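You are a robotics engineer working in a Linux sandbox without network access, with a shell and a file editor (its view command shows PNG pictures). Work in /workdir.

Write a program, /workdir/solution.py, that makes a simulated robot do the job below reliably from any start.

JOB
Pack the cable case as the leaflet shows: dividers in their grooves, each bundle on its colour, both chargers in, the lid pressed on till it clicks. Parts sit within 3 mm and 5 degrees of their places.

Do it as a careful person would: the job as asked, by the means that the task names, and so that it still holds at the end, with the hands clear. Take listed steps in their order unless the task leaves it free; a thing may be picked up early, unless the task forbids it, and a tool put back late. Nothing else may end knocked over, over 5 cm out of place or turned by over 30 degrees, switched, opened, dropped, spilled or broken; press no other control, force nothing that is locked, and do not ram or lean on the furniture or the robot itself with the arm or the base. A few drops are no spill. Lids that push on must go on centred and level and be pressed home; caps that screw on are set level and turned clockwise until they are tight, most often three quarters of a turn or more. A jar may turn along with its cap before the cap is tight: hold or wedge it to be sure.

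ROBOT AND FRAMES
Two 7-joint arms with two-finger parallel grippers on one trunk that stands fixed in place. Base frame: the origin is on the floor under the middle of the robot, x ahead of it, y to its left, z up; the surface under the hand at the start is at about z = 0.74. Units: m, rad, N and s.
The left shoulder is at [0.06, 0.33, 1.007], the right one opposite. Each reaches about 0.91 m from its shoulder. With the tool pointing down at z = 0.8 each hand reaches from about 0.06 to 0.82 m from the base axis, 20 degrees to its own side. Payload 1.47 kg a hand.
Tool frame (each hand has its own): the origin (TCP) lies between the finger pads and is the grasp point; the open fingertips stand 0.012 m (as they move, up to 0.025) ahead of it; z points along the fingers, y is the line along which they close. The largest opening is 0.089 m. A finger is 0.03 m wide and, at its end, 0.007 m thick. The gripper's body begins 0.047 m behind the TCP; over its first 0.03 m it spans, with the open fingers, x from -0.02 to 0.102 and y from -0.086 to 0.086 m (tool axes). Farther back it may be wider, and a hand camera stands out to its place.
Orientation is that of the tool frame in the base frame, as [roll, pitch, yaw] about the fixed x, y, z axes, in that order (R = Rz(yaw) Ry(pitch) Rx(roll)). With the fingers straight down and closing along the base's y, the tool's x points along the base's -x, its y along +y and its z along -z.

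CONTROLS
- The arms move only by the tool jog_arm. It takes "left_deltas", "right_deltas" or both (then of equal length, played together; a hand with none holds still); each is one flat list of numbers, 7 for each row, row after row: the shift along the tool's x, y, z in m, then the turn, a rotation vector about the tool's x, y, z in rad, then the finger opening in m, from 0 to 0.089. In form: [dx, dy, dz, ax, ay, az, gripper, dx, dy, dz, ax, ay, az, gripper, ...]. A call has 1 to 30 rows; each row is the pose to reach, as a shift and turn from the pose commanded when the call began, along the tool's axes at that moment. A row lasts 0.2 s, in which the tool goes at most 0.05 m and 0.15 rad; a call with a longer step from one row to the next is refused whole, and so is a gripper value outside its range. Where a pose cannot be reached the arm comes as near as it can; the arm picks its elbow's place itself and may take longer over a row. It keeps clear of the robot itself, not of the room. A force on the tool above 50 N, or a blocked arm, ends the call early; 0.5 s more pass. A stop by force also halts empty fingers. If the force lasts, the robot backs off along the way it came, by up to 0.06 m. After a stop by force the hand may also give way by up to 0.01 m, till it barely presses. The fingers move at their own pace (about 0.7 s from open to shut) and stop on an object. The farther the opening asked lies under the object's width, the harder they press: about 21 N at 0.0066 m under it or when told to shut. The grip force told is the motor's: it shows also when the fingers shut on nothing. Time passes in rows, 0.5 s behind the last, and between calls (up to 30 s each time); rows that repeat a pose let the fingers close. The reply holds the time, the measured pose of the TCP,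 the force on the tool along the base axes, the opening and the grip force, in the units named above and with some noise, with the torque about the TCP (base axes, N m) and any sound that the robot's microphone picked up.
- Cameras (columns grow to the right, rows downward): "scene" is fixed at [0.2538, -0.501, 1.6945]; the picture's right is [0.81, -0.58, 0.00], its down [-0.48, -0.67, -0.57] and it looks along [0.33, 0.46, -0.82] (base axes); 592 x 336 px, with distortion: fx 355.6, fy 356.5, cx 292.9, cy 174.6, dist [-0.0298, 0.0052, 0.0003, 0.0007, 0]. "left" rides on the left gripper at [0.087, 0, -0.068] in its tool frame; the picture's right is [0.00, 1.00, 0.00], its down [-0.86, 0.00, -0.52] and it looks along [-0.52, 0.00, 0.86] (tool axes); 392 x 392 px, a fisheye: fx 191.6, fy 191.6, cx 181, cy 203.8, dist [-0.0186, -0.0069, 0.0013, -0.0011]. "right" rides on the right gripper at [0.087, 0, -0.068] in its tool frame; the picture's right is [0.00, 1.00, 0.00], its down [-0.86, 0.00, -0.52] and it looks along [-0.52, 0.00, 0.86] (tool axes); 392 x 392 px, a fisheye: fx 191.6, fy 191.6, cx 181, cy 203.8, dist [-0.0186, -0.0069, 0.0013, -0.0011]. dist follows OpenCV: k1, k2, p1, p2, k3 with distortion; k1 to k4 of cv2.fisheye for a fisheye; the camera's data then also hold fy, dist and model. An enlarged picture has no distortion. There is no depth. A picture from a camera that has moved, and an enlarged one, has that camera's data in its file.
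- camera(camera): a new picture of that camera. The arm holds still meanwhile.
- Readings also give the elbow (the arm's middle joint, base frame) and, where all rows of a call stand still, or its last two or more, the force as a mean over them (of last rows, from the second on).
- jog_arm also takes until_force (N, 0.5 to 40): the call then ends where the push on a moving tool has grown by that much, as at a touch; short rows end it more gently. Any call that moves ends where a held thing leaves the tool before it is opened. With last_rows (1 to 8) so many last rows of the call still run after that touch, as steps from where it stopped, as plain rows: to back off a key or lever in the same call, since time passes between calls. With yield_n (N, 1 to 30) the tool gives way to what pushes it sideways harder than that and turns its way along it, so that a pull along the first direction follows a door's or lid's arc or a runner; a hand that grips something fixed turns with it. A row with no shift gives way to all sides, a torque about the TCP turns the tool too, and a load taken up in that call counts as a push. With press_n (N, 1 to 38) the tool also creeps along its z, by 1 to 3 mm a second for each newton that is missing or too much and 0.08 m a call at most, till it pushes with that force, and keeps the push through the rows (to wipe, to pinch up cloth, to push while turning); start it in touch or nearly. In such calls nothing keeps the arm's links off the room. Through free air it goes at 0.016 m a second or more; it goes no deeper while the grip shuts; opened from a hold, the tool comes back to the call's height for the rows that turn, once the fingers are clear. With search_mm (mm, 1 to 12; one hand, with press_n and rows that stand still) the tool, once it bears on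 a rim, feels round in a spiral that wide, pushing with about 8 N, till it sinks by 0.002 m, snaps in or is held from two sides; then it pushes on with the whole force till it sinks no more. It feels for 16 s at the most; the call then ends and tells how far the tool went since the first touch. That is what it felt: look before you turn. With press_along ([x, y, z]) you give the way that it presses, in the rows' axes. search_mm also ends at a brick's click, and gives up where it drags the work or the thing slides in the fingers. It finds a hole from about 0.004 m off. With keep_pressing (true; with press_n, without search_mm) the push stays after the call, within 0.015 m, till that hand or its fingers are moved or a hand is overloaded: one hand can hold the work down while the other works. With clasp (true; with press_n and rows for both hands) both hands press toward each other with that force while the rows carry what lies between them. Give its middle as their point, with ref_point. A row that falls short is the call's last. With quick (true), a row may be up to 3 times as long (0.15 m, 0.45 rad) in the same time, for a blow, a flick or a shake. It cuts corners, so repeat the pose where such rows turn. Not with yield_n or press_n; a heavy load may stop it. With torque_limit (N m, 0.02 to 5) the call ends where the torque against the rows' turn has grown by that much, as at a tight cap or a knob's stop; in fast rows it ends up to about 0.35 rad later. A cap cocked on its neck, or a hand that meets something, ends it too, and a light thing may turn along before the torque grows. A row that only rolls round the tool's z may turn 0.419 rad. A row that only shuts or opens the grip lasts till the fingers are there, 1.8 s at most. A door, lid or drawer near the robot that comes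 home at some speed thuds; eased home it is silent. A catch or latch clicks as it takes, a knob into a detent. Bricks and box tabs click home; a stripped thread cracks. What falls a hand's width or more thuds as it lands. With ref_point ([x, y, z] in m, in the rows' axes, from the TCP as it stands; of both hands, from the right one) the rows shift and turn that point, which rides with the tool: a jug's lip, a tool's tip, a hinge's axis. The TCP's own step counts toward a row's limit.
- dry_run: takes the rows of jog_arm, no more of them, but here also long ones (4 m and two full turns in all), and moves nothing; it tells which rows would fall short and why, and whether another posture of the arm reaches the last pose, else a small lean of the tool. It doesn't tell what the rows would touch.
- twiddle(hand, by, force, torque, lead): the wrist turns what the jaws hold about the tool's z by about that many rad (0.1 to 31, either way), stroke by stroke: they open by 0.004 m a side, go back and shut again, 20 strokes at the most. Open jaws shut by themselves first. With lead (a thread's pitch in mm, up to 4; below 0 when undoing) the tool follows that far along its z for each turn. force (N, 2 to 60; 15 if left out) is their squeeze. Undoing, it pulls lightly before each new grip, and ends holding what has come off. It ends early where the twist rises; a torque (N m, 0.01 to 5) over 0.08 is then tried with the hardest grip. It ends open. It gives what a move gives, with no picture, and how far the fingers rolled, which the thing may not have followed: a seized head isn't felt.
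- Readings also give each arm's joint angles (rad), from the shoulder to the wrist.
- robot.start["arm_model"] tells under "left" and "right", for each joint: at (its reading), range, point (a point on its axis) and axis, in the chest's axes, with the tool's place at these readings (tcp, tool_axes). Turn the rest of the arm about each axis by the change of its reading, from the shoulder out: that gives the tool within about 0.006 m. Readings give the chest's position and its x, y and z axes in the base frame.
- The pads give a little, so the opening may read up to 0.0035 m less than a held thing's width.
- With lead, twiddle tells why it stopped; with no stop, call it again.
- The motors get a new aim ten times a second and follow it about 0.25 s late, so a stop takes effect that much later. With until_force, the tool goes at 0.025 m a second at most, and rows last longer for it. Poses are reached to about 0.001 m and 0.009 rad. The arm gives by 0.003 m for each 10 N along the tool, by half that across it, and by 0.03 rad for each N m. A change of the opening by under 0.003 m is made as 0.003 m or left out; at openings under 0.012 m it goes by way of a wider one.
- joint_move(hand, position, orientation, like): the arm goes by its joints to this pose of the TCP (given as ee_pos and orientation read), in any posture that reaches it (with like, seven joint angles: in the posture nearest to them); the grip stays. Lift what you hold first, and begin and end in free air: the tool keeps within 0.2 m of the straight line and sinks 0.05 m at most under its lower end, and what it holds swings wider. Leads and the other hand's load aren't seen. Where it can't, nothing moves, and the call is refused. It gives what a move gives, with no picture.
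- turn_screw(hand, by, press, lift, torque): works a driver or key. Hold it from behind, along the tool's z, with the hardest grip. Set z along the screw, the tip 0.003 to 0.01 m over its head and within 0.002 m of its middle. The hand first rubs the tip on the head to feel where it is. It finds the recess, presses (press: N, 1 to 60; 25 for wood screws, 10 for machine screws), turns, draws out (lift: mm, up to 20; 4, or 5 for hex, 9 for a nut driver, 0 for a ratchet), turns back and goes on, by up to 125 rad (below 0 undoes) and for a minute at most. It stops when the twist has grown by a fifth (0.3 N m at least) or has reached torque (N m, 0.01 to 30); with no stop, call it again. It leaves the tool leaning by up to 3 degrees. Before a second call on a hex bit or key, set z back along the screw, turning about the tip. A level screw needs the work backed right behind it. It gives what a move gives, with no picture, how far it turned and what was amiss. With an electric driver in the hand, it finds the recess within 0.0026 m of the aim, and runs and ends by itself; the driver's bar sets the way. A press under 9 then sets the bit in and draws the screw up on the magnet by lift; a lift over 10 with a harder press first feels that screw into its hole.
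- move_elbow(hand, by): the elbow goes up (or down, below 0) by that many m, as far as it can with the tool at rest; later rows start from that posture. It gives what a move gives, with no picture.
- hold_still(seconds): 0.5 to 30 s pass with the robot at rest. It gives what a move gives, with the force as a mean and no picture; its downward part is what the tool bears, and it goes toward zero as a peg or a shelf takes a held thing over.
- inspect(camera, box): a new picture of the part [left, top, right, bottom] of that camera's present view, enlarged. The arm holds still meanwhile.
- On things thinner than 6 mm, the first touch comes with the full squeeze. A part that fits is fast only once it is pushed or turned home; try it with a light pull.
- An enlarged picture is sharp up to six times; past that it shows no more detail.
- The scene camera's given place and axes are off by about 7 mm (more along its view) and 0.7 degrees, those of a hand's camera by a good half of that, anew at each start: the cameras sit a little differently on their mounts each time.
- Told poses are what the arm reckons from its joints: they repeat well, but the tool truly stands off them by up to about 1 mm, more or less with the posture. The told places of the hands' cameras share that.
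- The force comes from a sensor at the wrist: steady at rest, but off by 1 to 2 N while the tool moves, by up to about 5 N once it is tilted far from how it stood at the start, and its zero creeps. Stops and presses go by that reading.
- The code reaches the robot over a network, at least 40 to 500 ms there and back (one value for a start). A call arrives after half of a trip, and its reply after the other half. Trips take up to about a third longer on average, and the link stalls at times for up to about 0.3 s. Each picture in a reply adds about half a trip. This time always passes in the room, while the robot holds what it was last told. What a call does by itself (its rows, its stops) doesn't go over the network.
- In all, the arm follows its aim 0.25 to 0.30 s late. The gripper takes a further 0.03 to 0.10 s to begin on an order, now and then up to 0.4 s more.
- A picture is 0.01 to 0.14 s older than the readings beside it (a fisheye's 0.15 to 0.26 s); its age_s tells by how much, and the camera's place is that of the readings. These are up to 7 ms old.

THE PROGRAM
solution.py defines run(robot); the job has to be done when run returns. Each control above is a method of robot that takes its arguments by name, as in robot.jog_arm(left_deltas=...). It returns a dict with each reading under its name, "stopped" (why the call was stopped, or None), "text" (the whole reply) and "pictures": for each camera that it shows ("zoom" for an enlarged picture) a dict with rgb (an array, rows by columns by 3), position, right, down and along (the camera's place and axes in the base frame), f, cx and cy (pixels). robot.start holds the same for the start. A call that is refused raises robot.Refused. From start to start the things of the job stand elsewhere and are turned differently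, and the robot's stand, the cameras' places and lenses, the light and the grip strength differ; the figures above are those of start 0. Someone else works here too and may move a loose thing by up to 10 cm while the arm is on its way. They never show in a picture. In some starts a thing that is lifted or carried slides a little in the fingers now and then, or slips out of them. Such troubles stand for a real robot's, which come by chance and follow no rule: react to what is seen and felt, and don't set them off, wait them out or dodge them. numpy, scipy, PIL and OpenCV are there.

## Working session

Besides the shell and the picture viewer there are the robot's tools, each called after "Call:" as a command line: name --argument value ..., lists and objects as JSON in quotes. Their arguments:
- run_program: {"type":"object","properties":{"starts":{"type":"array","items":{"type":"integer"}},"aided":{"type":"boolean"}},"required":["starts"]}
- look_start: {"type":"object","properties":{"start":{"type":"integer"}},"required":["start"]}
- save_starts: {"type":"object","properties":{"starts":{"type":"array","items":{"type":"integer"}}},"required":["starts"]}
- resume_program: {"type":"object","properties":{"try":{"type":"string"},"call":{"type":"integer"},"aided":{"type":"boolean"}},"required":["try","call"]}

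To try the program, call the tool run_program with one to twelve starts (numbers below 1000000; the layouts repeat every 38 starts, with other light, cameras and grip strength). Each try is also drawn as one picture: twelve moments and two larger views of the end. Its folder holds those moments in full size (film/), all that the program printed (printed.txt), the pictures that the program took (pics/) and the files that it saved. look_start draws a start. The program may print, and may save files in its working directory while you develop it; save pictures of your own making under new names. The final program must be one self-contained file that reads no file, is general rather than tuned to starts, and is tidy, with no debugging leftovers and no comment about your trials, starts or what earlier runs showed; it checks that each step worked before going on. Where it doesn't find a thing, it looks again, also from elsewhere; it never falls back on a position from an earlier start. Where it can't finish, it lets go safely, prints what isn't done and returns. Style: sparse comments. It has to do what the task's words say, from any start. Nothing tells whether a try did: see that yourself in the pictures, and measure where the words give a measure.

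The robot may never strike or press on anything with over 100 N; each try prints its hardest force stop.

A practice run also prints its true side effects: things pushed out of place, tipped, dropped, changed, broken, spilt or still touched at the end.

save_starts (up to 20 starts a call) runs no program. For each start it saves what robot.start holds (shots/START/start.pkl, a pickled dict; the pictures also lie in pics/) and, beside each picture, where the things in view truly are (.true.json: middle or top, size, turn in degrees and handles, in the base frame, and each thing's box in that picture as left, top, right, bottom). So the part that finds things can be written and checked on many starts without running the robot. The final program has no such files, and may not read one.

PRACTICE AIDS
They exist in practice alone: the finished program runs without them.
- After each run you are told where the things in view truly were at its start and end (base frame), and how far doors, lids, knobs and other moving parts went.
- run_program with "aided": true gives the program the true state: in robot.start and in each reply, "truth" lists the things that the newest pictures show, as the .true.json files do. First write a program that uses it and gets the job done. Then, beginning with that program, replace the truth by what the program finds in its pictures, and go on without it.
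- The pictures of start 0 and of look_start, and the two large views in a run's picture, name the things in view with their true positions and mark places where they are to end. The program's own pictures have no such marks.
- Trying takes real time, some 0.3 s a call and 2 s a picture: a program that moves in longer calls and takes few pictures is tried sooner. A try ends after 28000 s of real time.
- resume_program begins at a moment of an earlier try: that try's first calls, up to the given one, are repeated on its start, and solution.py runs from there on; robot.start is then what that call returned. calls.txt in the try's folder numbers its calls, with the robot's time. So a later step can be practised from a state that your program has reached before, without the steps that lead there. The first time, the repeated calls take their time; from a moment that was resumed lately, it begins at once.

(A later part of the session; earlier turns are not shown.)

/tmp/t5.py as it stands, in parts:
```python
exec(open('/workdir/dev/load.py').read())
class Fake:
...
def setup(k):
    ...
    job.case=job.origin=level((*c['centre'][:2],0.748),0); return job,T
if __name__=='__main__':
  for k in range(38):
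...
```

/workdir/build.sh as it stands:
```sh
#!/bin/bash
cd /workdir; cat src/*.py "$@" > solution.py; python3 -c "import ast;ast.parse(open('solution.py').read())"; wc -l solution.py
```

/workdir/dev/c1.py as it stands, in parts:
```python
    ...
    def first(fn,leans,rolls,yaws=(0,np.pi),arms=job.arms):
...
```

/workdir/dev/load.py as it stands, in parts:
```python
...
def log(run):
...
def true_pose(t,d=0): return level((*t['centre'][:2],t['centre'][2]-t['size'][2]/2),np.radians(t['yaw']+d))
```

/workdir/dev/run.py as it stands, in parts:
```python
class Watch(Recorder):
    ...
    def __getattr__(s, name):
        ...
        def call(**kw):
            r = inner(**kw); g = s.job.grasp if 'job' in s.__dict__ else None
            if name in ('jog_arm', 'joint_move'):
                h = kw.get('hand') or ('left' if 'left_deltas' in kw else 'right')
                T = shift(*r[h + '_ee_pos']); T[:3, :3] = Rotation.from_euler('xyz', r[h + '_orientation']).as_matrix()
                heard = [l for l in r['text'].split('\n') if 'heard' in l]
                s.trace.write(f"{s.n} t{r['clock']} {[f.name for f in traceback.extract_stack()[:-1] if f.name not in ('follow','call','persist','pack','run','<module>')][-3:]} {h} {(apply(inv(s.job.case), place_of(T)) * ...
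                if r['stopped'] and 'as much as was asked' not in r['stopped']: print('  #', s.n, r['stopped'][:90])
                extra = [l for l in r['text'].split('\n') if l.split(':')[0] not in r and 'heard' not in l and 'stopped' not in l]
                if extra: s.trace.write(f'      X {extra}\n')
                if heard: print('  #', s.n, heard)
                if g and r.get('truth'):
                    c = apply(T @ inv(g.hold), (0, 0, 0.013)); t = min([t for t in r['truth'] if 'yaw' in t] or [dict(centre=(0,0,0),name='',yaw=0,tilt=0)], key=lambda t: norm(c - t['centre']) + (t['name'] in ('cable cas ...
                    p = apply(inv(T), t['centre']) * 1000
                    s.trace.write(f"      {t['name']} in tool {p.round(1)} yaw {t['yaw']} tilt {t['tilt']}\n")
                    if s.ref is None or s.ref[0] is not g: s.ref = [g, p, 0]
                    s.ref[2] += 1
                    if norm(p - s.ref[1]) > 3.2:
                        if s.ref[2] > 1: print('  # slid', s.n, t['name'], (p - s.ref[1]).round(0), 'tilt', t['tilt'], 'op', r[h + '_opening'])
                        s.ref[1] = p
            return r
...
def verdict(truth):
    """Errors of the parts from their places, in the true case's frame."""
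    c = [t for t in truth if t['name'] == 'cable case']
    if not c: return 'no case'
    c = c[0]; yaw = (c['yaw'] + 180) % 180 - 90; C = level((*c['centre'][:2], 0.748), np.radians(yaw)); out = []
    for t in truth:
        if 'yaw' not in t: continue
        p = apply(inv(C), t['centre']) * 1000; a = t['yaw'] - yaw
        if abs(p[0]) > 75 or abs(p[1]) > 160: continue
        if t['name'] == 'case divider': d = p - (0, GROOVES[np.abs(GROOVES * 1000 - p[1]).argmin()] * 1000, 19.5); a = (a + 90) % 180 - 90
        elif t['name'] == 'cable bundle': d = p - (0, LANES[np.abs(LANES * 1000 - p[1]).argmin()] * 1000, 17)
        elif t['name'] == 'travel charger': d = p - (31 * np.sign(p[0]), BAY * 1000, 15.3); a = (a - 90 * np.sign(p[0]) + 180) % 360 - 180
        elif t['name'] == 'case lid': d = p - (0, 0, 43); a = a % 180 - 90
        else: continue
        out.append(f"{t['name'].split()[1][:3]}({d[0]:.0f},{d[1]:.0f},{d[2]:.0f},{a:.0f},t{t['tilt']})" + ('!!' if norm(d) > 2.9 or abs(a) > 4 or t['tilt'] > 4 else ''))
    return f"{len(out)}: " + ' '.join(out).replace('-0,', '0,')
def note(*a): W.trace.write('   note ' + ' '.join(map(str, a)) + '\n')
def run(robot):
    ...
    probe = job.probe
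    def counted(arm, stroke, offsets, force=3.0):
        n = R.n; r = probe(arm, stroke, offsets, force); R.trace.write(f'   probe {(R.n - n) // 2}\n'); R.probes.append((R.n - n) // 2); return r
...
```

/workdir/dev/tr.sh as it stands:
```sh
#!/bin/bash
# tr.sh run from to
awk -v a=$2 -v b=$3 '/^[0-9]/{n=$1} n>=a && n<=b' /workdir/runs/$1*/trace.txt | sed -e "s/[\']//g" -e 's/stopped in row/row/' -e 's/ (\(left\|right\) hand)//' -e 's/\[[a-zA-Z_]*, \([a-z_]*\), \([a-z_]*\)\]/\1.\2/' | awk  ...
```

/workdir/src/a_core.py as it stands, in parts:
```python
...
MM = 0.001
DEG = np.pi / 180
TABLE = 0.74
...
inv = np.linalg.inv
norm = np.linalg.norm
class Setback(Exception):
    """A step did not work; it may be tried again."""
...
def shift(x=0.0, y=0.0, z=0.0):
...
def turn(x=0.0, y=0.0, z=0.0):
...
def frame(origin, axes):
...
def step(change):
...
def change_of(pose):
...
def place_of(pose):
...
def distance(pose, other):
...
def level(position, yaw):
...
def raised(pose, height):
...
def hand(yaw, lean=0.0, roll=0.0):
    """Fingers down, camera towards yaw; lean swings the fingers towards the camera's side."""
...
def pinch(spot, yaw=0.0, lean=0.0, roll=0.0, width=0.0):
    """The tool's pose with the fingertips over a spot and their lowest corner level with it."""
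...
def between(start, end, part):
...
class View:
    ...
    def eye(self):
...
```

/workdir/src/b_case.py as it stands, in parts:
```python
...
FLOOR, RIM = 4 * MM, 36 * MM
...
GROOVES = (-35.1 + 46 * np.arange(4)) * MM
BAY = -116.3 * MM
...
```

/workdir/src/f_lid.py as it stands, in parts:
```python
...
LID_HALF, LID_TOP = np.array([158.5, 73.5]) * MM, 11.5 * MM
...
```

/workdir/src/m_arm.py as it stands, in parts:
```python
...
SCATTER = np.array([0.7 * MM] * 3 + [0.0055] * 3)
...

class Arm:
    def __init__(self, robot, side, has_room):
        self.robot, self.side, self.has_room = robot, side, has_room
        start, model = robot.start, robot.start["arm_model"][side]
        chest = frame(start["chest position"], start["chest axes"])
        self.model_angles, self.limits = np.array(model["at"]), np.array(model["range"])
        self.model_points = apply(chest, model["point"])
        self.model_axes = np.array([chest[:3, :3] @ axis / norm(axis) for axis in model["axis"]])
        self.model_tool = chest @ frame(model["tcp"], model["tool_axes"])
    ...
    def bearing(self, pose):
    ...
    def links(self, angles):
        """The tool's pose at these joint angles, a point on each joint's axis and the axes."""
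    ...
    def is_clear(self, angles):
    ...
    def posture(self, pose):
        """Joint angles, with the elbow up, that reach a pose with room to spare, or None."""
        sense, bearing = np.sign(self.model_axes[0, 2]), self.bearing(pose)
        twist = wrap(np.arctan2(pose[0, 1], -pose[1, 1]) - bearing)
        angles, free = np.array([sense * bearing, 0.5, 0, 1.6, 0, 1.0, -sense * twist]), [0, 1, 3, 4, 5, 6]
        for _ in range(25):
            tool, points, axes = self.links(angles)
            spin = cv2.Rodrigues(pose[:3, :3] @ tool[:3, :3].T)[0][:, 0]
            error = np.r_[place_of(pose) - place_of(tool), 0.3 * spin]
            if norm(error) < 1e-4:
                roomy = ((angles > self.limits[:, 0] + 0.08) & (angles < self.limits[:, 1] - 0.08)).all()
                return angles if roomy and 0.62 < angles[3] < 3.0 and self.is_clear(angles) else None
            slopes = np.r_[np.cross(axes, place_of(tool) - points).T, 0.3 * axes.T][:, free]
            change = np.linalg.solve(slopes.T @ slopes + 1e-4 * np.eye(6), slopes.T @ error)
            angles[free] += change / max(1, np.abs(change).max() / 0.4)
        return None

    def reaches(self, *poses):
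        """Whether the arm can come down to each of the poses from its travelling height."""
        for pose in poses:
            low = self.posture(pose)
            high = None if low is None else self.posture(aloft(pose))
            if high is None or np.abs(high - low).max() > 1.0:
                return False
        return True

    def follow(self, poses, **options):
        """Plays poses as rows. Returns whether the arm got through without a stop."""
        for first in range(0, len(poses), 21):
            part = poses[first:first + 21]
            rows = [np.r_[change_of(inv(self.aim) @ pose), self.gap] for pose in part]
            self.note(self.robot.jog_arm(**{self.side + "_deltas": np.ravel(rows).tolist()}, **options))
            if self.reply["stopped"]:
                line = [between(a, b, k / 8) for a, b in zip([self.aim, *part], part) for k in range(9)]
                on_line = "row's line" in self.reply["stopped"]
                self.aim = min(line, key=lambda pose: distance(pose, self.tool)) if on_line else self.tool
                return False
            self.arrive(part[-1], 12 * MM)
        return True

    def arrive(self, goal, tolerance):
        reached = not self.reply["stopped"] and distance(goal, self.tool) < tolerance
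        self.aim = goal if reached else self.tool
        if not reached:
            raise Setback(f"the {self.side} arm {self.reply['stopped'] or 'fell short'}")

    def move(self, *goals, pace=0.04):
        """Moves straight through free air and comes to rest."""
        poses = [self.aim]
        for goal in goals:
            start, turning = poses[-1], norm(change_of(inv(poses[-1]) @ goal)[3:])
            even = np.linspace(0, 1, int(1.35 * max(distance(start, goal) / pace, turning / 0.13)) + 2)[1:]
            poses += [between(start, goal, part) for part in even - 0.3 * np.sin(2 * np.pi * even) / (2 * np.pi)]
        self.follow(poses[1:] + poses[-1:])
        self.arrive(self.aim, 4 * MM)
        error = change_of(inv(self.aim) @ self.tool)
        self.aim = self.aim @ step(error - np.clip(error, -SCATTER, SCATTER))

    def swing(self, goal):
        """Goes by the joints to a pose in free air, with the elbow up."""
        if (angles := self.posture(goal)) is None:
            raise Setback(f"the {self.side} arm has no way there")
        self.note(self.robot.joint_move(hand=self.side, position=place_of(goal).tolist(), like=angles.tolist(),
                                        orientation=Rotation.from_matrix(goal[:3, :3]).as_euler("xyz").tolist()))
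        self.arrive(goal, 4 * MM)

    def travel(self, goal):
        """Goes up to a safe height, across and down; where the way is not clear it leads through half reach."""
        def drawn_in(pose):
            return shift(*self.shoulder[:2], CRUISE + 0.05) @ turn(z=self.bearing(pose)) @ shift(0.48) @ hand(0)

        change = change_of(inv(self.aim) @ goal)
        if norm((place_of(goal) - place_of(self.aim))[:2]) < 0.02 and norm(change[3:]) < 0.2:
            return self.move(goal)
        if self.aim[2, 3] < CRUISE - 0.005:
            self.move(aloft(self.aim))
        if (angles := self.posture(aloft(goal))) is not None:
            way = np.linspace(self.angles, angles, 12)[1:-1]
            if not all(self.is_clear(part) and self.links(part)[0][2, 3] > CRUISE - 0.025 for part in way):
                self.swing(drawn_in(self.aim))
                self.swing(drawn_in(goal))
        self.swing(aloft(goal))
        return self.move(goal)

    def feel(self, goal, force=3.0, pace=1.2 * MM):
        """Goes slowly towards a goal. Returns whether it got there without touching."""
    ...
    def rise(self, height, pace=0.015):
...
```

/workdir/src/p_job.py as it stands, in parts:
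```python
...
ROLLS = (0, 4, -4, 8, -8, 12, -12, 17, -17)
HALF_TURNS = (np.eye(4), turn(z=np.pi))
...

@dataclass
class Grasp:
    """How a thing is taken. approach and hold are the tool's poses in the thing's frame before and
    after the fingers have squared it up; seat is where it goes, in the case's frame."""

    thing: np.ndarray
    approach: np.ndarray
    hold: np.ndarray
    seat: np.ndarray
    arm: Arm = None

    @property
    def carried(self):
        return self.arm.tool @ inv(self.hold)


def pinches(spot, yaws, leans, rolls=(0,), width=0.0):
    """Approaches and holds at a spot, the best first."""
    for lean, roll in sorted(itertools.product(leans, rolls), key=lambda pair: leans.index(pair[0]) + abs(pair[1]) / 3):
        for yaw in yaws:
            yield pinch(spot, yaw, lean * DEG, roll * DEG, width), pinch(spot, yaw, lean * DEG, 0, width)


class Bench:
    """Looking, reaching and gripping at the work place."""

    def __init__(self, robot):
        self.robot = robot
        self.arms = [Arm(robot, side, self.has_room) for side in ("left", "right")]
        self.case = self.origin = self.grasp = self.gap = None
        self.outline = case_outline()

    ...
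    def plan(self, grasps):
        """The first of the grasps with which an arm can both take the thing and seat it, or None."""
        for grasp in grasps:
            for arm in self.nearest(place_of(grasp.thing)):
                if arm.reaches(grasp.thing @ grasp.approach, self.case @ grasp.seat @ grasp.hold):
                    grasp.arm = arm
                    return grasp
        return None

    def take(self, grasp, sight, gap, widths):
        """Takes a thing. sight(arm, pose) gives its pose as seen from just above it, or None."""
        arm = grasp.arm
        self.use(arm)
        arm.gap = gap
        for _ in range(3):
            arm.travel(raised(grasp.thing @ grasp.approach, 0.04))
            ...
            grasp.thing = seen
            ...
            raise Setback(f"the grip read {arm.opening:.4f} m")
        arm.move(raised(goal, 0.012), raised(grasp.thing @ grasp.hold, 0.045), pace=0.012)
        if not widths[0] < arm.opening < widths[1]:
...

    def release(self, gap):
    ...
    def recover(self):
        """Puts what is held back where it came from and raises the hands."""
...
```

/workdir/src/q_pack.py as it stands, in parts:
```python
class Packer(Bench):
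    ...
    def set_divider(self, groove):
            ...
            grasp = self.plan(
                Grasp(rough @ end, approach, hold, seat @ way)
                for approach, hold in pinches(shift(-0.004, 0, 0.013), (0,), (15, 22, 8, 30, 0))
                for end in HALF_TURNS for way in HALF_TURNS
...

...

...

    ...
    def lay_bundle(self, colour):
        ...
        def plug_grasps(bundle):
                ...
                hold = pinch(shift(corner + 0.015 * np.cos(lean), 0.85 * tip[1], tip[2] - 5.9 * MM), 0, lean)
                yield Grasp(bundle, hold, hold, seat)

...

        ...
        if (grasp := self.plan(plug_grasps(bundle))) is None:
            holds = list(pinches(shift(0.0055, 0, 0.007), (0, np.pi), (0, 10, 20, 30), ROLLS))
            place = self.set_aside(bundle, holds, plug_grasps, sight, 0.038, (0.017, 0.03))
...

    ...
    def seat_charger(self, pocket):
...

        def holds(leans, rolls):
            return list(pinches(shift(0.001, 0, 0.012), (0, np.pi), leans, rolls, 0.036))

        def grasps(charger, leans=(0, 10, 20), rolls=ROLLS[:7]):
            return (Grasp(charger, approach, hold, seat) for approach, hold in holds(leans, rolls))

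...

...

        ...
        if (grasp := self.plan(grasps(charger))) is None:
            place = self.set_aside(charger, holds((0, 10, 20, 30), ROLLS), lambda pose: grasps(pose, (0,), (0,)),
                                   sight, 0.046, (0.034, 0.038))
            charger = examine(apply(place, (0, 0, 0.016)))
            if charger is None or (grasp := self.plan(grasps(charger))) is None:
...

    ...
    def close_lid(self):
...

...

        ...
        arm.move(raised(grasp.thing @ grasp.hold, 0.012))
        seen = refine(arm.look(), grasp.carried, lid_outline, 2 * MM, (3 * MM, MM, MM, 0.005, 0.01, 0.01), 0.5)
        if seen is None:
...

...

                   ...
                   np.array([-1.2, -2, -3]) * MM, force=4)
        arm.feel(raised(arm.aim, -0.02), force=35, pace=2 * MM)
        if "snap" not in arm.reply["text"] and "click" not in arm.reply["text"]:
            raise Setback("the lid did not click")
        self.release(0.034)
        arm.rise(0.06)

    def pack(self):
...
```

```bash
cd /workdir && dev/tr.sh 027_start14 462 470 | cut -c1-170; dev/tr.sh 027_start14 196 209 | cut -c1-170;  dev/tr.sh 027_start15 183 205 | cut -c1-170; sed -n 190,203p runs/027_start15/calls.txt | tr '\n' ' '
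```

```text
462 t718.5 travel.move right [ 229.1 -316.6 76.3] F[0.2, -0.2, -0.1] el-0.29,-0.0 op0.0456 g0.1 
464 t720.0 take.move right [ 228.8 -316. 61.3] F[-0.1, 0.0, -0.1] el-0.29,-0.0 op0.0456 g0.0 
465 t722.9 take.feel right [ 228.9 -316. 35.9] F[0.1, -0.1, -0.1] el-0.29,-0.0 op0.0456 g0.0 
466 t724.5 take.grip right [ 228.9 -316. 36.5] F[0.0, -0.1, 0.0] el-0.29,-0.0 op0.0369 g27.1 
467 t726.6 take.move right [ 229.7 -315.8 81.6] F[0.1, 0.2, -0.7] el-0.29,-0.0 op0.0369 g27.9 | charger [ 7.1 0.4 24.4] yaw -175.0 tilt 4
468 t727.5 travel.move right [ 229.3 -316.3 89.8] F[0.0, -0.1, -0.5] el-0.29,-0.0 op0.0369 g27.8 | charger [ 6.5 0.9 24.6] yaw -175.0 tilt 4
469 t728.7 travel.move right [ 228.2 -316.5 65.8] F[-0.2, 0.0, -1.2] el-0.29,0.0 op0.0365 g27.2 
470 t732.6 recover.feel right [ 228.8 -316.2 36.6] F[0.0, 0.0, -0.3] el-0.29,0.0 op0.0365 g27.7 

196 t303.4 travel.move left [-67.8 245.4 95.5] F[0.3, -0.8, -0.2] el0.33,-0.1 op0.0 g21.6 
198 t304.9 travel.move left [-67.1 245.7 117. ] F[0.4, -1.1, -0.5] el0.33,-0.1 op0.0209 g0.1 
199 t309.0 travel.swing left [ 57.4 211.1 117.6] F[0.3, 0.1, -0.8] el0.33,0.0 op0.0209 g0.1 
200 t310.3 travel.move left [ 57.1 211. 86.9] F[0.3, 0.1, -0.6] el0.33,0.0 op0.0209 g0.0 
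202 t311.7 take.move left [ 57.5 211.1 72.4] F[0.3, 0.0, -0.7] el0.33,0.0 op0.0209 g0.1 
203 t314.6 take.feel left [ 57.7 211.3 47.7] F[0.3, 0.0, -0.5] el0.33,0.0 op0.0209 g0.0 
204 t315.7 take.grip left [ 57.5 211.3 47.6] F[0.3, 0.0, -0.2] el0.33,0.0 op0.011 g28.0 
205 t317.9 take.move left [ 57.2 211. 92.6] F[0.3, 0.0, -0.8] el0.33,-0.0 op0.011 g27.7 | bundle [27.7 1.1 56.8] yaw -169.0 tilt 0
206 t319.0 travel.move left [ 57.8 211.3 118. ] F[0.4, -0.1, -0.9] el0.33,-0.0 op0.011 g28.5 | bundle [27.2 0.8 56.9] yaw -169.0 tilt 0
208 t320.4 travel.move left [ 57.3 211.1 76.9] F[0.5, 0.0, -0.8] el0.33,0.0 op0.011 g28.1 
209 t324.4 recover.feel left [ 57.5 211.6 47.3] F[0.6, 0.1, -0.8] el0.33,0.0 op0.011 g28.0 

183 t313.3 travel.swing left [-170.2 27. 167.1] F[-0.1, 0.5, 0.1] el0.27,0.1 op0.038 g0.0 
184 t315.4 travel.swing left [ -6.8 389.6 166.9] F[0.1, 0.6, 0.1] el0.33,-0.0 op0.038 g0.1 
185 t317.4 travel.swing left [-217.6 388.8 232.1] F[0.0, 0.5, 0.2] el0.33,-0.0 op0.038 g0.0 
186 t318.6 travel.move left [-217.2 388.9 232.2] F[0.0, 0.3, 0.5] el0.33,-0.0 op0.038 g0.0 
187 t320.5 travel.swing right [-180.1 -79.1 117. ] F[0.1, -0.2, 0.0] el-0.35,0.0 op0.0 g22.4 
188 t321.7 travel.move right [-180.3 -79.1 91.1] F[0.3, 0.0, 0.2] el-0.34,0.0 op0.0 g22.7 
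190 t323.4 travel.move right [-180.4 -79.3 116.9] F[0.1, -0.2, 0.5] el-0.35,0.0 op0.0 g22.4 
191 t324.8 travel.swing right [-237.1 -8.4 117.3] F[0.2, -0.1, 0.1] el-0.36,0.0 op0.0 g22.8 
192 t326.1 travel.move right [-237.1 -9.3 90.8] F[0.1, -0.2, 0.3] el-0.34,0.0 op0.0 g22.8 
194 t327.8 travel.move right [-236.7 -8.7 117.3] F[0.3, 0.0, 0.6] el-0.36,0.0 op0.0208 g0.0 
195 t331.1 travel.swing right [-150. -51.1 117.1] F[0.5, -0.4, 0.3] el-0.33,-0.0 op0.0208 g0.1 
196 t332.6 travel.move right [-150.4 -51.5 79.4] F[0.1, 0.3, 0.5] el-0.31,-0.0 op0.0208 g0.0 
198 t334.3 take.move right [-150. -50.6 64.6] F[0.2, 0.2, 0.6] el-0.31,-0.0 op0.0208 g0.0 
199 t337.1 take.feel right [-149.9 -51.2 39.8] F[0.4, -0.1, 0.5] el-0.29,-0.0 op0.0208 g0.1 
200 t338.6 take.grip right [-149.9 -51.3 40. ] F[0.2, 0.1, 0.7] el-0.29,-0.0 op0.0112 g27.9 
201 t340.8 take.move right [-149.9 -51.6 84.7] F[-0.1, -0.2, -0.3] el-0.31,-0.0 op0.0112 g27.9 | bundle [27.1 -2.1 57.5] yaw 89.0 tilt 0
202 t342.2 travel.move right [-150.3 -51.8 117.3] F[0.1, -0.2, 0.0] el-0.33,-0.0 op0.0112 g27.8 | bundle [27.5 -2.8 57.3] yaw 89.0 tilt 0
204 t344.0 travel.move right [-149.8 -51.5 69.3] F[-0.3, 0.0, 0.3] el-0.31,-0.0 op0.0112 g27.9 
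205 t348.0 recover.feel right [-149.7 -51.3 40.1] F[-0.6, -0.2, 1.3] el-0.29,-0.0 op0.0112 g27.6 
190 323.4 s jog_arm 191 324.8 s joint_move 192 326.1 s jog_arm 193 326.3 s inspect 194 327.8 s jog_arm 195 331.1 s joint_move 196 332.6 s jog_arm 197 332.9 s inspect 198 334.3 s jog_arm 199 337.1 s jog_arm 200 338.6 s jog_arm 201 340.8 s jog_arm 202 342.2 s jog_arm 203 344.0 s jog_arm 
```

```bash
cd /workdir && cat > /tmp/t7.py <<'E'
exec(open('/tmp/t5.py').read().split("if __name__")[0].replace("exec(open('/workdir/dev/load.py').read())","exec(open('/workdir/dev/load.py').read())"))
job,T=setup(14); a=job.arms[1]
e=[e for e in log('027_start14') if e['n']==463][0]; P=e['tool']; print(P)
src=open('/workdir/src/m_arm.py').read().replace("return angles if roomy and 0.62 < angles[3] < 3.0 and self.is_clear(angles) else None","return angles"); exec(src); a.__class__=Arm
for z in (0.785,0.83,0.838,0.85,0.865): print(z,a.posture(raised(P,z-P[2,3])))
print(a.limits.T)
E
python3 /tmp/t7.py
```

```text
[[ 0.09 -0.99  0.06  0.77]
 [-1.   -0.09  0.02 -0.23]
 [-0.01 -0.06 -1.    0.82]
 [ 0.    0.    0.    1.  ]]
0.785 [0.14 1.1  0.   0.88 0.01 1.1  1.62]
0.83 [0.14 1.05 0.   0.84 0.01 1.19 1.62]
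0.838 [0.14 1.05 0.   0.83 0.01 1.21 1.62]
0.85 [0.14 1.04 0.   0.81 0.01 1.23 1.62]
0.865 [0.14 1.03 0.   0.77 0.01 1.27 1.62]
[[-3.05 -2.02 -3.05 -0.05 -3.05 -1.66 -3.05]
 [ 3.05  2.06  3.05  3.16  3.05  3.11  3.05]]
```

```bash
cd /workdir && cat > dev/x3.py <<'E'
def MAIN(job, R):
    for a in job.arms: a.swing(a.home)
    arm = job.arms[1]
    for lean, z, d in ((0, 0.87, (1, 0, 0)), (15, 0.87, (0.7, 0.7, 0)), (0, 0.87, (0, 0, 1))):
        P = shift(*((0.72, -0.25, z) if lean == 0 and d[2] == 0 else (0.755, -0.25, z) if lean == 0 else (0.62, 0.1, z))) @ hand(0, lean * DEG); arm.swing(P); print('from', arm.angles)
        rows = [np.r_[change_of(inv(P) @ shift(*np.array(d) * 0.004 * k) @ P), 0.05] for k in range(1, 30)]
        print(R.dry_run(right_deltas=np.ravel(rows).tolist())['text'][:400])
        r = R.jog_arm(right_deltas=np.ravel(rows).tolist()); arm.note(r); arm.aim = arm.tool
        print(arm.angles, place_of(arm.tool) * 1000, r['stopped'], [k for k in r if not k.startswith(('left', 'right'))], r['text'].split('chest axes')[1][60:400])
        arm.swing(arm.home)
E
./build.sh dev/rec.py dev/run.py dev/x3.py
```

```text
1403 solution.py
```

Call:
run_program --starts '[14]' --aided true

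```text
start 14: the program ran to its end; ended at 41 s after 15 calls; force stops 0; side effects: none; picture: runs/028_start14/film.png
truly, at the start (base frame, m): case divider middle [0.51, -0.19, 0.766], turned -90.0 degrees; case divider middle [0.546, -0.19, 0.766], turned -90.0 degrees; case divider middle [0.582, -0.19, 0.766], turned -90.0 degrees; case divider middle [0.618, -0.19, 0.766], turned -90.0 degrees; cable bundle middle [0.716, 0.371, 0.761], turned 3.0 degrees; cable bundle middle [0.668, 0.44, 0.761], turned 7.0 degrees; cable bundle middle [0.538, 0.414, 0.761], turned -14.0 degrees; cable bundle middle [0.555, 0.293, 0.761], turned -169.0 degrees; cable bundle middle [0.716, 0.302, 0.761], turned 0.0 degrees; travel charger middle [0.756, -0.114, 0.759], turned 53.0 degrees; travel charger middle [0.775, -0.232, 0.759], turned -175.0 degrees; case lid middle [0.718, 0.09, 0.762], turned -90.0 degrees; cable case middle [0.545, 0.09, 0.766], turned -90.0 degrees; green work board middle [0.628, 0.09, 0.75], turned -90.0 degrees; orange t-shirt middle [0.537, -0.435, 0.767], its own corners (two of the hem, then the upper outer ends) [[0.528, -0.474, 0.746], [0.546, -0.488, 0.745], [0.628, -0.442, 0.746], [0.458, -0.531, 0.745]], the middle of its top edge [0.488, -0.431, 0.745], 25% lying open; laundry basket middle [0.55, -0.442, 0.76], turned -90.0 degrees
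truly, at the end (base frame, m): case divider middle [0.51, -0.19, 0.766], turned -90.0 degrees; case divider middle [0.546, -0.19, 0.766], turned -90.0 degrees; case divider middle [0.582, -0.19, 0.766], turned -90.0 degrees; case divider middle [0.618, -0.19, 0.766], turned -90.0 degrees; cable bundle middle [0.716, 0.371, 0.761], turned 3.0 degrees; cable bundle middle [0.668, 0.44, 0.761], turned 7.0 degrees; cable bundle middle [0.538, 0.414, 0.761], turned -14.0 degrees; cable bundle middle [0.555, 0.293, 0.761], turned -169.0 degrees; cable bundle middle [0.716, 0.302, 0.761], turned 0.0 degrees; travel charger middle [0.756, -0.114, 0.759], turned 53.0 degrees; travel charger middle [0.775, -0.232, 0.759], turned -175.0 degrees; case lid middle [0.718, 0.09, 0.762], turned -90.0 degrees; orange t-shirt middle [0.537, -0.435, 0.767], its own corners (two of the hem, then the upper outer ends) [[0.528, -0.474, 0.746], [0.546, -0.488, 0.745], [0.628, -0.442, 0.746], [0.458, -0.531, 0.745]], the middle of its top edge [0.488, -0.431, 0.745], 25% lying open; laundry basket middle [0.55, -0.442, 0.76], turned -90.0 degrees; cable case middle [0.545, 0.09, 0.766], turned -90.0 degrees
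from [0.12 0.78 0.   1.19 0.   1.17 0.11]
right hand would fall short: row 14, 15, 16, 17, 18, 19, 20, 21, 22, 23, 24, 25, 26, 27, 28, 29 (row 14: the arm is stretched; short by 0.005 m and 0.0 rad; no clear posture reaches the last pose from here; it does with the tool turned by [0.0, -0.524, 0.0] rad about the base axes)
[0.11 1.24 0.   0.38 0.01 1.53 0.12] [ 771.2 -250.3  869.5] None ['stopped', 'text', 'clock', 'chest position', 'chest axes', 'truth', 'pictures'] 
from [ 0.69  0.77  0.01  1.27 -0.22  0.92  0.82]
right hand would fall short: row 17, 18, 19, 20, 21, 22, 23, 24, 25, 26, 27, 28, 29 (row 17: the arm is stretched; short by 0.006 m and 0.0 rad; no clear posture reaches the last pose from here; it does with the tool turned by [0.349, -0.367, 0.087] rad about the base axes)
[ 0.72  1.27 -0.    0.38 -0.17  1.3   0.75] [663.3 142.8 870.4] None ['stopped', 'text', 'clock', 'chest position', 'chest axes', 'truth', 'pictures'] 
from [ 0.1   0.98  0.04  0.85 -0.03  1.32  0.13]
right hand would fall short: row 21, 22, 23, 24, 25, 26, 27, 28, 29 (row 21: the arm is stretched; short by 0.005 m and 0.0 rad; no clear posture reaches the last pose from here; it does with the tool turned by [0.0, -0.262, 0.0] rad about the base axes)
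[ 0.11  1.1   0.02  0.39 -0.01  1.64  0.12] [ 753.4 -250.6  949.3] None ['stopped', 'text', 'clock', 'chest position', 'chest axes', 'truth', 'pictures'] 
probes 
0:
```

```bash
cd /workdir && python3 - <<'E'
s=open('src/m_arm.py').read()
s=s.replace('''            self.arrive(part[-1], 12 * MM)
        return True

    def arrive(self, goal, tolerance):
        reached = not self.reply["stopped"] and distance(goal, self.tool) < tolerance
        self.aim = goal if reached else self.tool
        if not reached:
            raise Setback(f"the {self.side} arm {self.reply['stopped'] or 'fell short'}")
''','''            self.aim = part[-1]
            if not options and distance(self.aim, self.tool) > 6 * MM:
                self.aim = self.tool
                return False
        return True

    def play(self, poses):
        """Plays poses in free air and comes to rest."""
        if not self.follow([*poses, poses[-1]]):
            raise Setback(f"the {self.side} arm {self.reply['stopped'] or 'fell short'}")
        error = change_of(inv(self.aim) @ self.tool)
        self.aim = self.aim @ step(error - np.clip(error, -SCATTER, SCATTER))
''')
a=s.index('    def move(self'); b=s.index('    def travel(')
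s=s[:a]+'''    def move(self, *goals, pace=0.04):
        poses = [self.aim]
        for goal in goals:
            start, turning = poses[-1], norm(change_of(inv(poses[-1]) @ goal)[3:])
            poses += [between(start, goal, part) for part in eased(max(distance(start, goal) / pace, turning / 0.13))]
        self.play(poses[1:])

    def swing(self, goal):
        """Goes by the joints to a pose in free air, with the elbow up."""
        if (angles := self.posture(goal)) is None:
            raise Setback(f"the {self.side} arm has no way there")
        try:
            self.note(self.robot.joint_move(hand=self.side, position=place_of(goal).tolist(), like=angles.tolist(),
                                            orientation=Rotation.from_matrix(goal[:3, :3]).as_euler("xyz").tolist()))
        except self.robot.Refused:
            change, mismatch = angles - self.angles, inv(self.links(self.angles)[0]) @ self.aim
            parts = eased(np.abs(change) @ (20, 20, 20, 15, 8, 8, 8))
            return self.play([self.links(self.angles + part * change)[0] @ between(mismatch, np.eye(4), part) for part in parts])
        self.aim = goal
        if self.reply["stopped"] or distance(goal, self.tool) > 4 * MM:
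            self.aim = self.tool
            raise Setback(f"the {self.side} arm {self.reply['stopped'] or 'fell short'}")

'''+s[b:]
s=s.replace("0.62 < angles[3] < 3.0","0.55 < angles[3] < 3.0")
s=s.replace('''class Arm:''','''def eased(rows):
    """The parts of a way that sets out and ends gently, at no more than 1 / rows a row."""
    even = np.linspace(0, 1, int(1.35 * rows) + 2)[1:]
    return even - 0.3 * np.sin(2 * np.pi * even) / (2 * np.pi)


class Arm:''')
s=s.replace('''    def reaches(self, *poses):
        """Whether the arm can come down to each of the poses from its travelling height."""
        for pose in poses:
            low = self.posture(pose)
''','''    def reaches(self, *poses, spare=0.0):
        """Whether the arm can come down to each of the poses from its travelling height."""
        for pose in poses:
            pose = shift(spare * np.cos(self.bearing(pose)), spare * np.sin(self.bearing(pose))) @ pose
            low = self.posture(pose)
''')
open('src/m_arm.py','w').write(s)

s=open('src/p_job.py').read()
a=s.index('@dataclass'); b=s.index('class Bench')
s=s[:a]+'''@dataclass
class Grasp:
    """How a thing is taken: hold is the tool's pose in its frame, seat its goal in the case's frame."""

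    thing: np.ndarray
    hold: np.ndarray
    seat: np.ndarray
    arm: Arm = None

    @property
    def carried(self):
        return self.arm.tool @ inv(self.hold)


def pinches(spot, yaws, leans, rolls=(0,), width=0.0):
    """Holds at a spot, the best first."""
    pairs = sorted(itertools.product(leans, rolls), key=lambda pair: leans.index(pair[0]) + abs(pair[1]) / 3)
    return [pinch(spot, yaw, lean * DEG, roll * DEG, width) for lean, roll in pairs for yaw in yaws]


'''+s[b:]
s=s.replace("if arm.reaches(grasp.thing @ grasp.approach, self.case @ grasp.seat @ grasp.hold):","if (arm.reaches(grasp.thing @ grasp.hold, spare=6 * MM)\n                        and arm.reaches(self.case @ grasp.seat @ grasp.hold, spare=0.03)):")
s=s.replace("arm.move(raised(goal, 0.012), raised(grasp.thing @ grasp.hold, 0.045), pace=0.012)","arm.move(raised(goal, 0.012), raised(goal, 0.045), pace=0.012)")
s=s.replace("grasp.approach","grasp.hold")
open('src/p_job.py','w').write(s)

s=open('src/q_pack.py').read()
s=s.replace("approach, hold in","hold in").replace("approach, hold, ","hold, ").replace("Grasp(bundle, hold, hold, seat)","Grasp(bundle, hold, seat)")
s=s.replace("holds = list(pinches(shift(0.0055, 0, 0.007), (0, np.pi), (0, 10, 20, 30), ROLLS))","holds = pinches(shift(0.0055, 0, 0.007), (0, np.pi), (0, 10, 20, 30), ROLLS)")
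s=s.replace("return list(pinches(shift(0.001, 0, 0.012), (0, np.pi), leans, rolls, 0.036))","return pinches(shift(0.001, 0, 0.012), (0, np.pi), leans, rolls, 0.036)")
s=s.replace("def grasps(charger, leans=(0, 10, 20), rolls=ROLLS[:7]):\n            return (Grasp(charger, hold, seat) for hold in holds(leans, rolls))","def grasps(charger, leans=(0, 10, 20)):\n            return (Grasp(charger, hold, seat) for hold in holds(leans, (0,)))")
s=s.replace("grasps(pose, (0,), (0,))","grasps(pose, (0,))").replace("sight, 0.046, (0.034, 0.038))\n            charger","sight, 0.052, (0.034, 0.043))\n            charger")
s=s.replace("(3 * MM, MM, MM, 0.005, 0.01, 0.01), 0.5)","(3 * MM, MM, MM, 0.05, 0.01, 0.01), 0.5)")
s=s.replace('''        arm.feel(raised(arm.aim, -0.02), force=35, pace=2 * MM)
        if "snap" not in arm.reply["text"] and "click" not in arm.reply["text"]:
            raise Setback("the lid did not click")
        self.release(0.034)
        arm.rise(0.06)
''','''        top = arm.aim
        for travel in (0.012, 0.02, 0.028):
            arm.feel(raised(top, -travel), force=35, pace=2 * MM)
            if clicked := any(sound in arm.reply["text"] for sound in ("snap", "click")):
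                break
        arm.follow([top])
        self.release(0.034)
        arm.rise(0.06)
        if not clicked:
            raise Setback("the lid did not click")
''')
open('src/q_pack.py','w').write(s)
E
cat > /tmp/t6.py <<'E'
exec(open('/tmp/t5.py').read().split("if __name__")[0])
from collections import Counter
def desc(g):
    if g is None: return 'NONE'
    z=g.hold[:3,2]; return f"{g.arm.side[0]}{np.degrees(np.arcsin(abs(z[0]))):.0f}/{np.degrees(np.arcsin(abs(z[1]))):.0f}"
done=set(); C=Counter()
for k in range(38):
    job,T=setup(k); key=tuple(job.case[:2,3].round(2))
    places=lambda: [job.origin @ shift(-0.15, 0, TABLE - 0.748) @ turn(z=np.pi / 2+y*DEG) for y in (0,180,25,-25,155,-155)]
    if key not in done:
        done.add(key); o=[]
        D=sorted([t for t in T if t['name']=='case divider'],key=lambda t:t['centre'][0])
        for t in D:
            o.append(','.join(desc(job.plan(Grasp(true_pose(t)@end,h,shift(0,GROOVES[g],FLOOR)@way) for h in pinches(shift(-0.004, 0, 0.013), (0,), (15, 22, 8, 30, 0)) for end in HALF_TURNS for way in HALF_TURNS)).split('/')[0] for g in range(4)))
        t=[t for t in T if t['name']=='case lid'][0]; rough=level((*t['centre'][:2],0.748),np.pi/2); seat=shift(z=RIM) @ turn(z=np.pi / 2)
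        g=job.plan(Grasp(rough @ end, hold, seat @ way) for hold in pinches(shift(z=LID_TOP + 2 * MM), (0,), (10, 0, 20, 30, 40), ROLLS[:7]) for end in HALF_TURNS for way in HALF_TURNS if (rough @ end)[:3, 0] @ (job.case @ seat @ way)[:3, 0] > -0.1)
        print(k,np.array(key),o,'lid',desc(g))
    for t in T:
        if t['name']=='travel charger':
            P=true_pose(t,90)@shift(-0.0083)
            for pocket in range(2):
                seat=shift(0, BAY, FLOOR) @ HALF_TURNS[pocket] @ shift(-0.0393)
                H=lambda l,r: pinches(shift(0.001, 0, 0.012), (0, np.pi), l, r, 0.036)
                g=job.plan(Grasp(P,h,seat) for h in H((0,10,20),(0,)))
                if g is None:
                    pl=[p for p in places() if job.plan(Grasp(p,h,seat) for h in H((0,),(0,)))]
                    g=job.plan(Grasp(P,h,inv(job.case)@p) for h in H((0,10,20,30),ROLLS) for p in pl); C['aside '+desc(g)]+=1
                else: C[desc(g)]+=1
print(C)
E
python3 /tmp/t6.py
```

```text
0 [ 0.54 -0.01] ['r15,r15,r15,r15', 'r15,r15,r15,r15', 'r15,r15,r15,r15', 'r15,r15,r15,r15'] lid l10/4
1 [0.55 0.04] ['r15,r15,r15,r15', 'r15,r15,r15,r15', 'r15,r15,r15,r15', 'r15,r15,r15,r15'] lid l10/0
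3 [ 0.54 -0.06] ['r15,r15,r15,r15', 'r15,r15,r15,r15', 'r15,r15,r15,r15', 'r15,r15,r15,r15'] lid r10/0
6 [0.6  0.04] ['r15,r15,r15,r15', 'r15,r15,r15,r15', 'r15,r15,r15,r15', 'r15,r15,r15,r15'] lid l10/12
11 [ 0.59 -0.06] ['r15,r15,r15,r15', 'r15,r15,r15,r15', 'r15,r15,r15,r15', 'r15,r15,r15,r15'] lid r10/8
12 [0.55 0.09] ['r15,r15,r15,r15', 'r15,r15,r15,r15', 'r15,r15,r15,r15', 'r15,r15,r15,r15'] lid l10/0
16 [0.6  0.09] ['r15,r15,r15,l15', 'r15,r15,r15,l15', 'r15,r15,r15,r22', 'r15,r15,r15,r22'] lid l10/8
27 [ 0.59 -0.01] ['r15,r15,r15,r15', 'r15,r15,r15,r15', 'r15,r15,r15,r15', 'r15,r15,r15,r15'] lid r10/12
30 [ 0.6  -0.06] ['r15,r15,r15,r15', 'r15,r15,r15,r15', 'r15,r15,r15,r15', 'r15,r15,r15,r15'] lid r10/8
31 [ 0.55 -0.06] ['r15,r15,r15,r15', 'r15,r15,r15,r15', 'r15,r15,r15,r15', 'r15,r15,r15,r15'] lid r10/0
35 [0.55 0.19] ['r15,r15,l15,l15', 'r15,r15,l15,l15', 'r15,r15,l15,l15', 'r15,r15,l15,l15'] lid l10/0
Counter({'r0/0': 114, 'r10/0': 14, 'r20/0': 8, 'aside r0/12': 4, 'aside r10/4': 4, 'aside r0/4': 3, 'aside r10/12': 2, 'aside l30/0': 2, 'aside r20/0': 1})
```

```bash
cd /workdir && python3 - <<'E'
s=open('dev/run.py').read()
s=s.replace("if norm(p - s.ref[1]) > 3.2:","if norm(p - s.ref[1]) > 4.6:")
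s=s.replace("                if heard: print('  #', s.n, heard)","                if heard and 'snap' not in heard[0]: print('  #', s.n, heard)")
s=s.replace('''        out.append(f"{t['name'].split()[1][:3]}({d[0]:.0f},{d[1]:.0f},{d[2]:.0f},{a:.0f},t{t['tilt']})" + ('!!' if norm(d) > 2.9 or abs(a) > 4 or t['tilt'] > 4 else ''))''','''        out.append(f"{t['name'].split()[1][:3]}({d[0]:.0f},{d[1]:.0f},{d[2]:.0f},{a:.0f},t{t['tilt']})" + ('!!' if norm(d) > 2.9 or abs(a) > 4 or t['tilt'] > 4 else '') if norm(d) > 2.2 or abs(a) > 3 or t['tilt'] > 3 else '')''')
s=s.replace("' '.join(out).replace","' '.join(filter(None, out)).replace")
s=s.replace("    if not c: return 'no case'\n    c = c[0];","    if not c: c = [t for t in truth if t['name'] == 'case lid']\n    if not c: return 'no case'\n    c = c[0];")
s=s.replace("    def counted(","    rec = job.recover\n    def recover(*a): print('  # at', R.n); return rec(*a)\n    job.recover = recover\n    def counted(")
open('dev/run.py','w').write(s)
E
./build.sh dev/rec.py dev/run.py
```

```text
1414 solution.py
```

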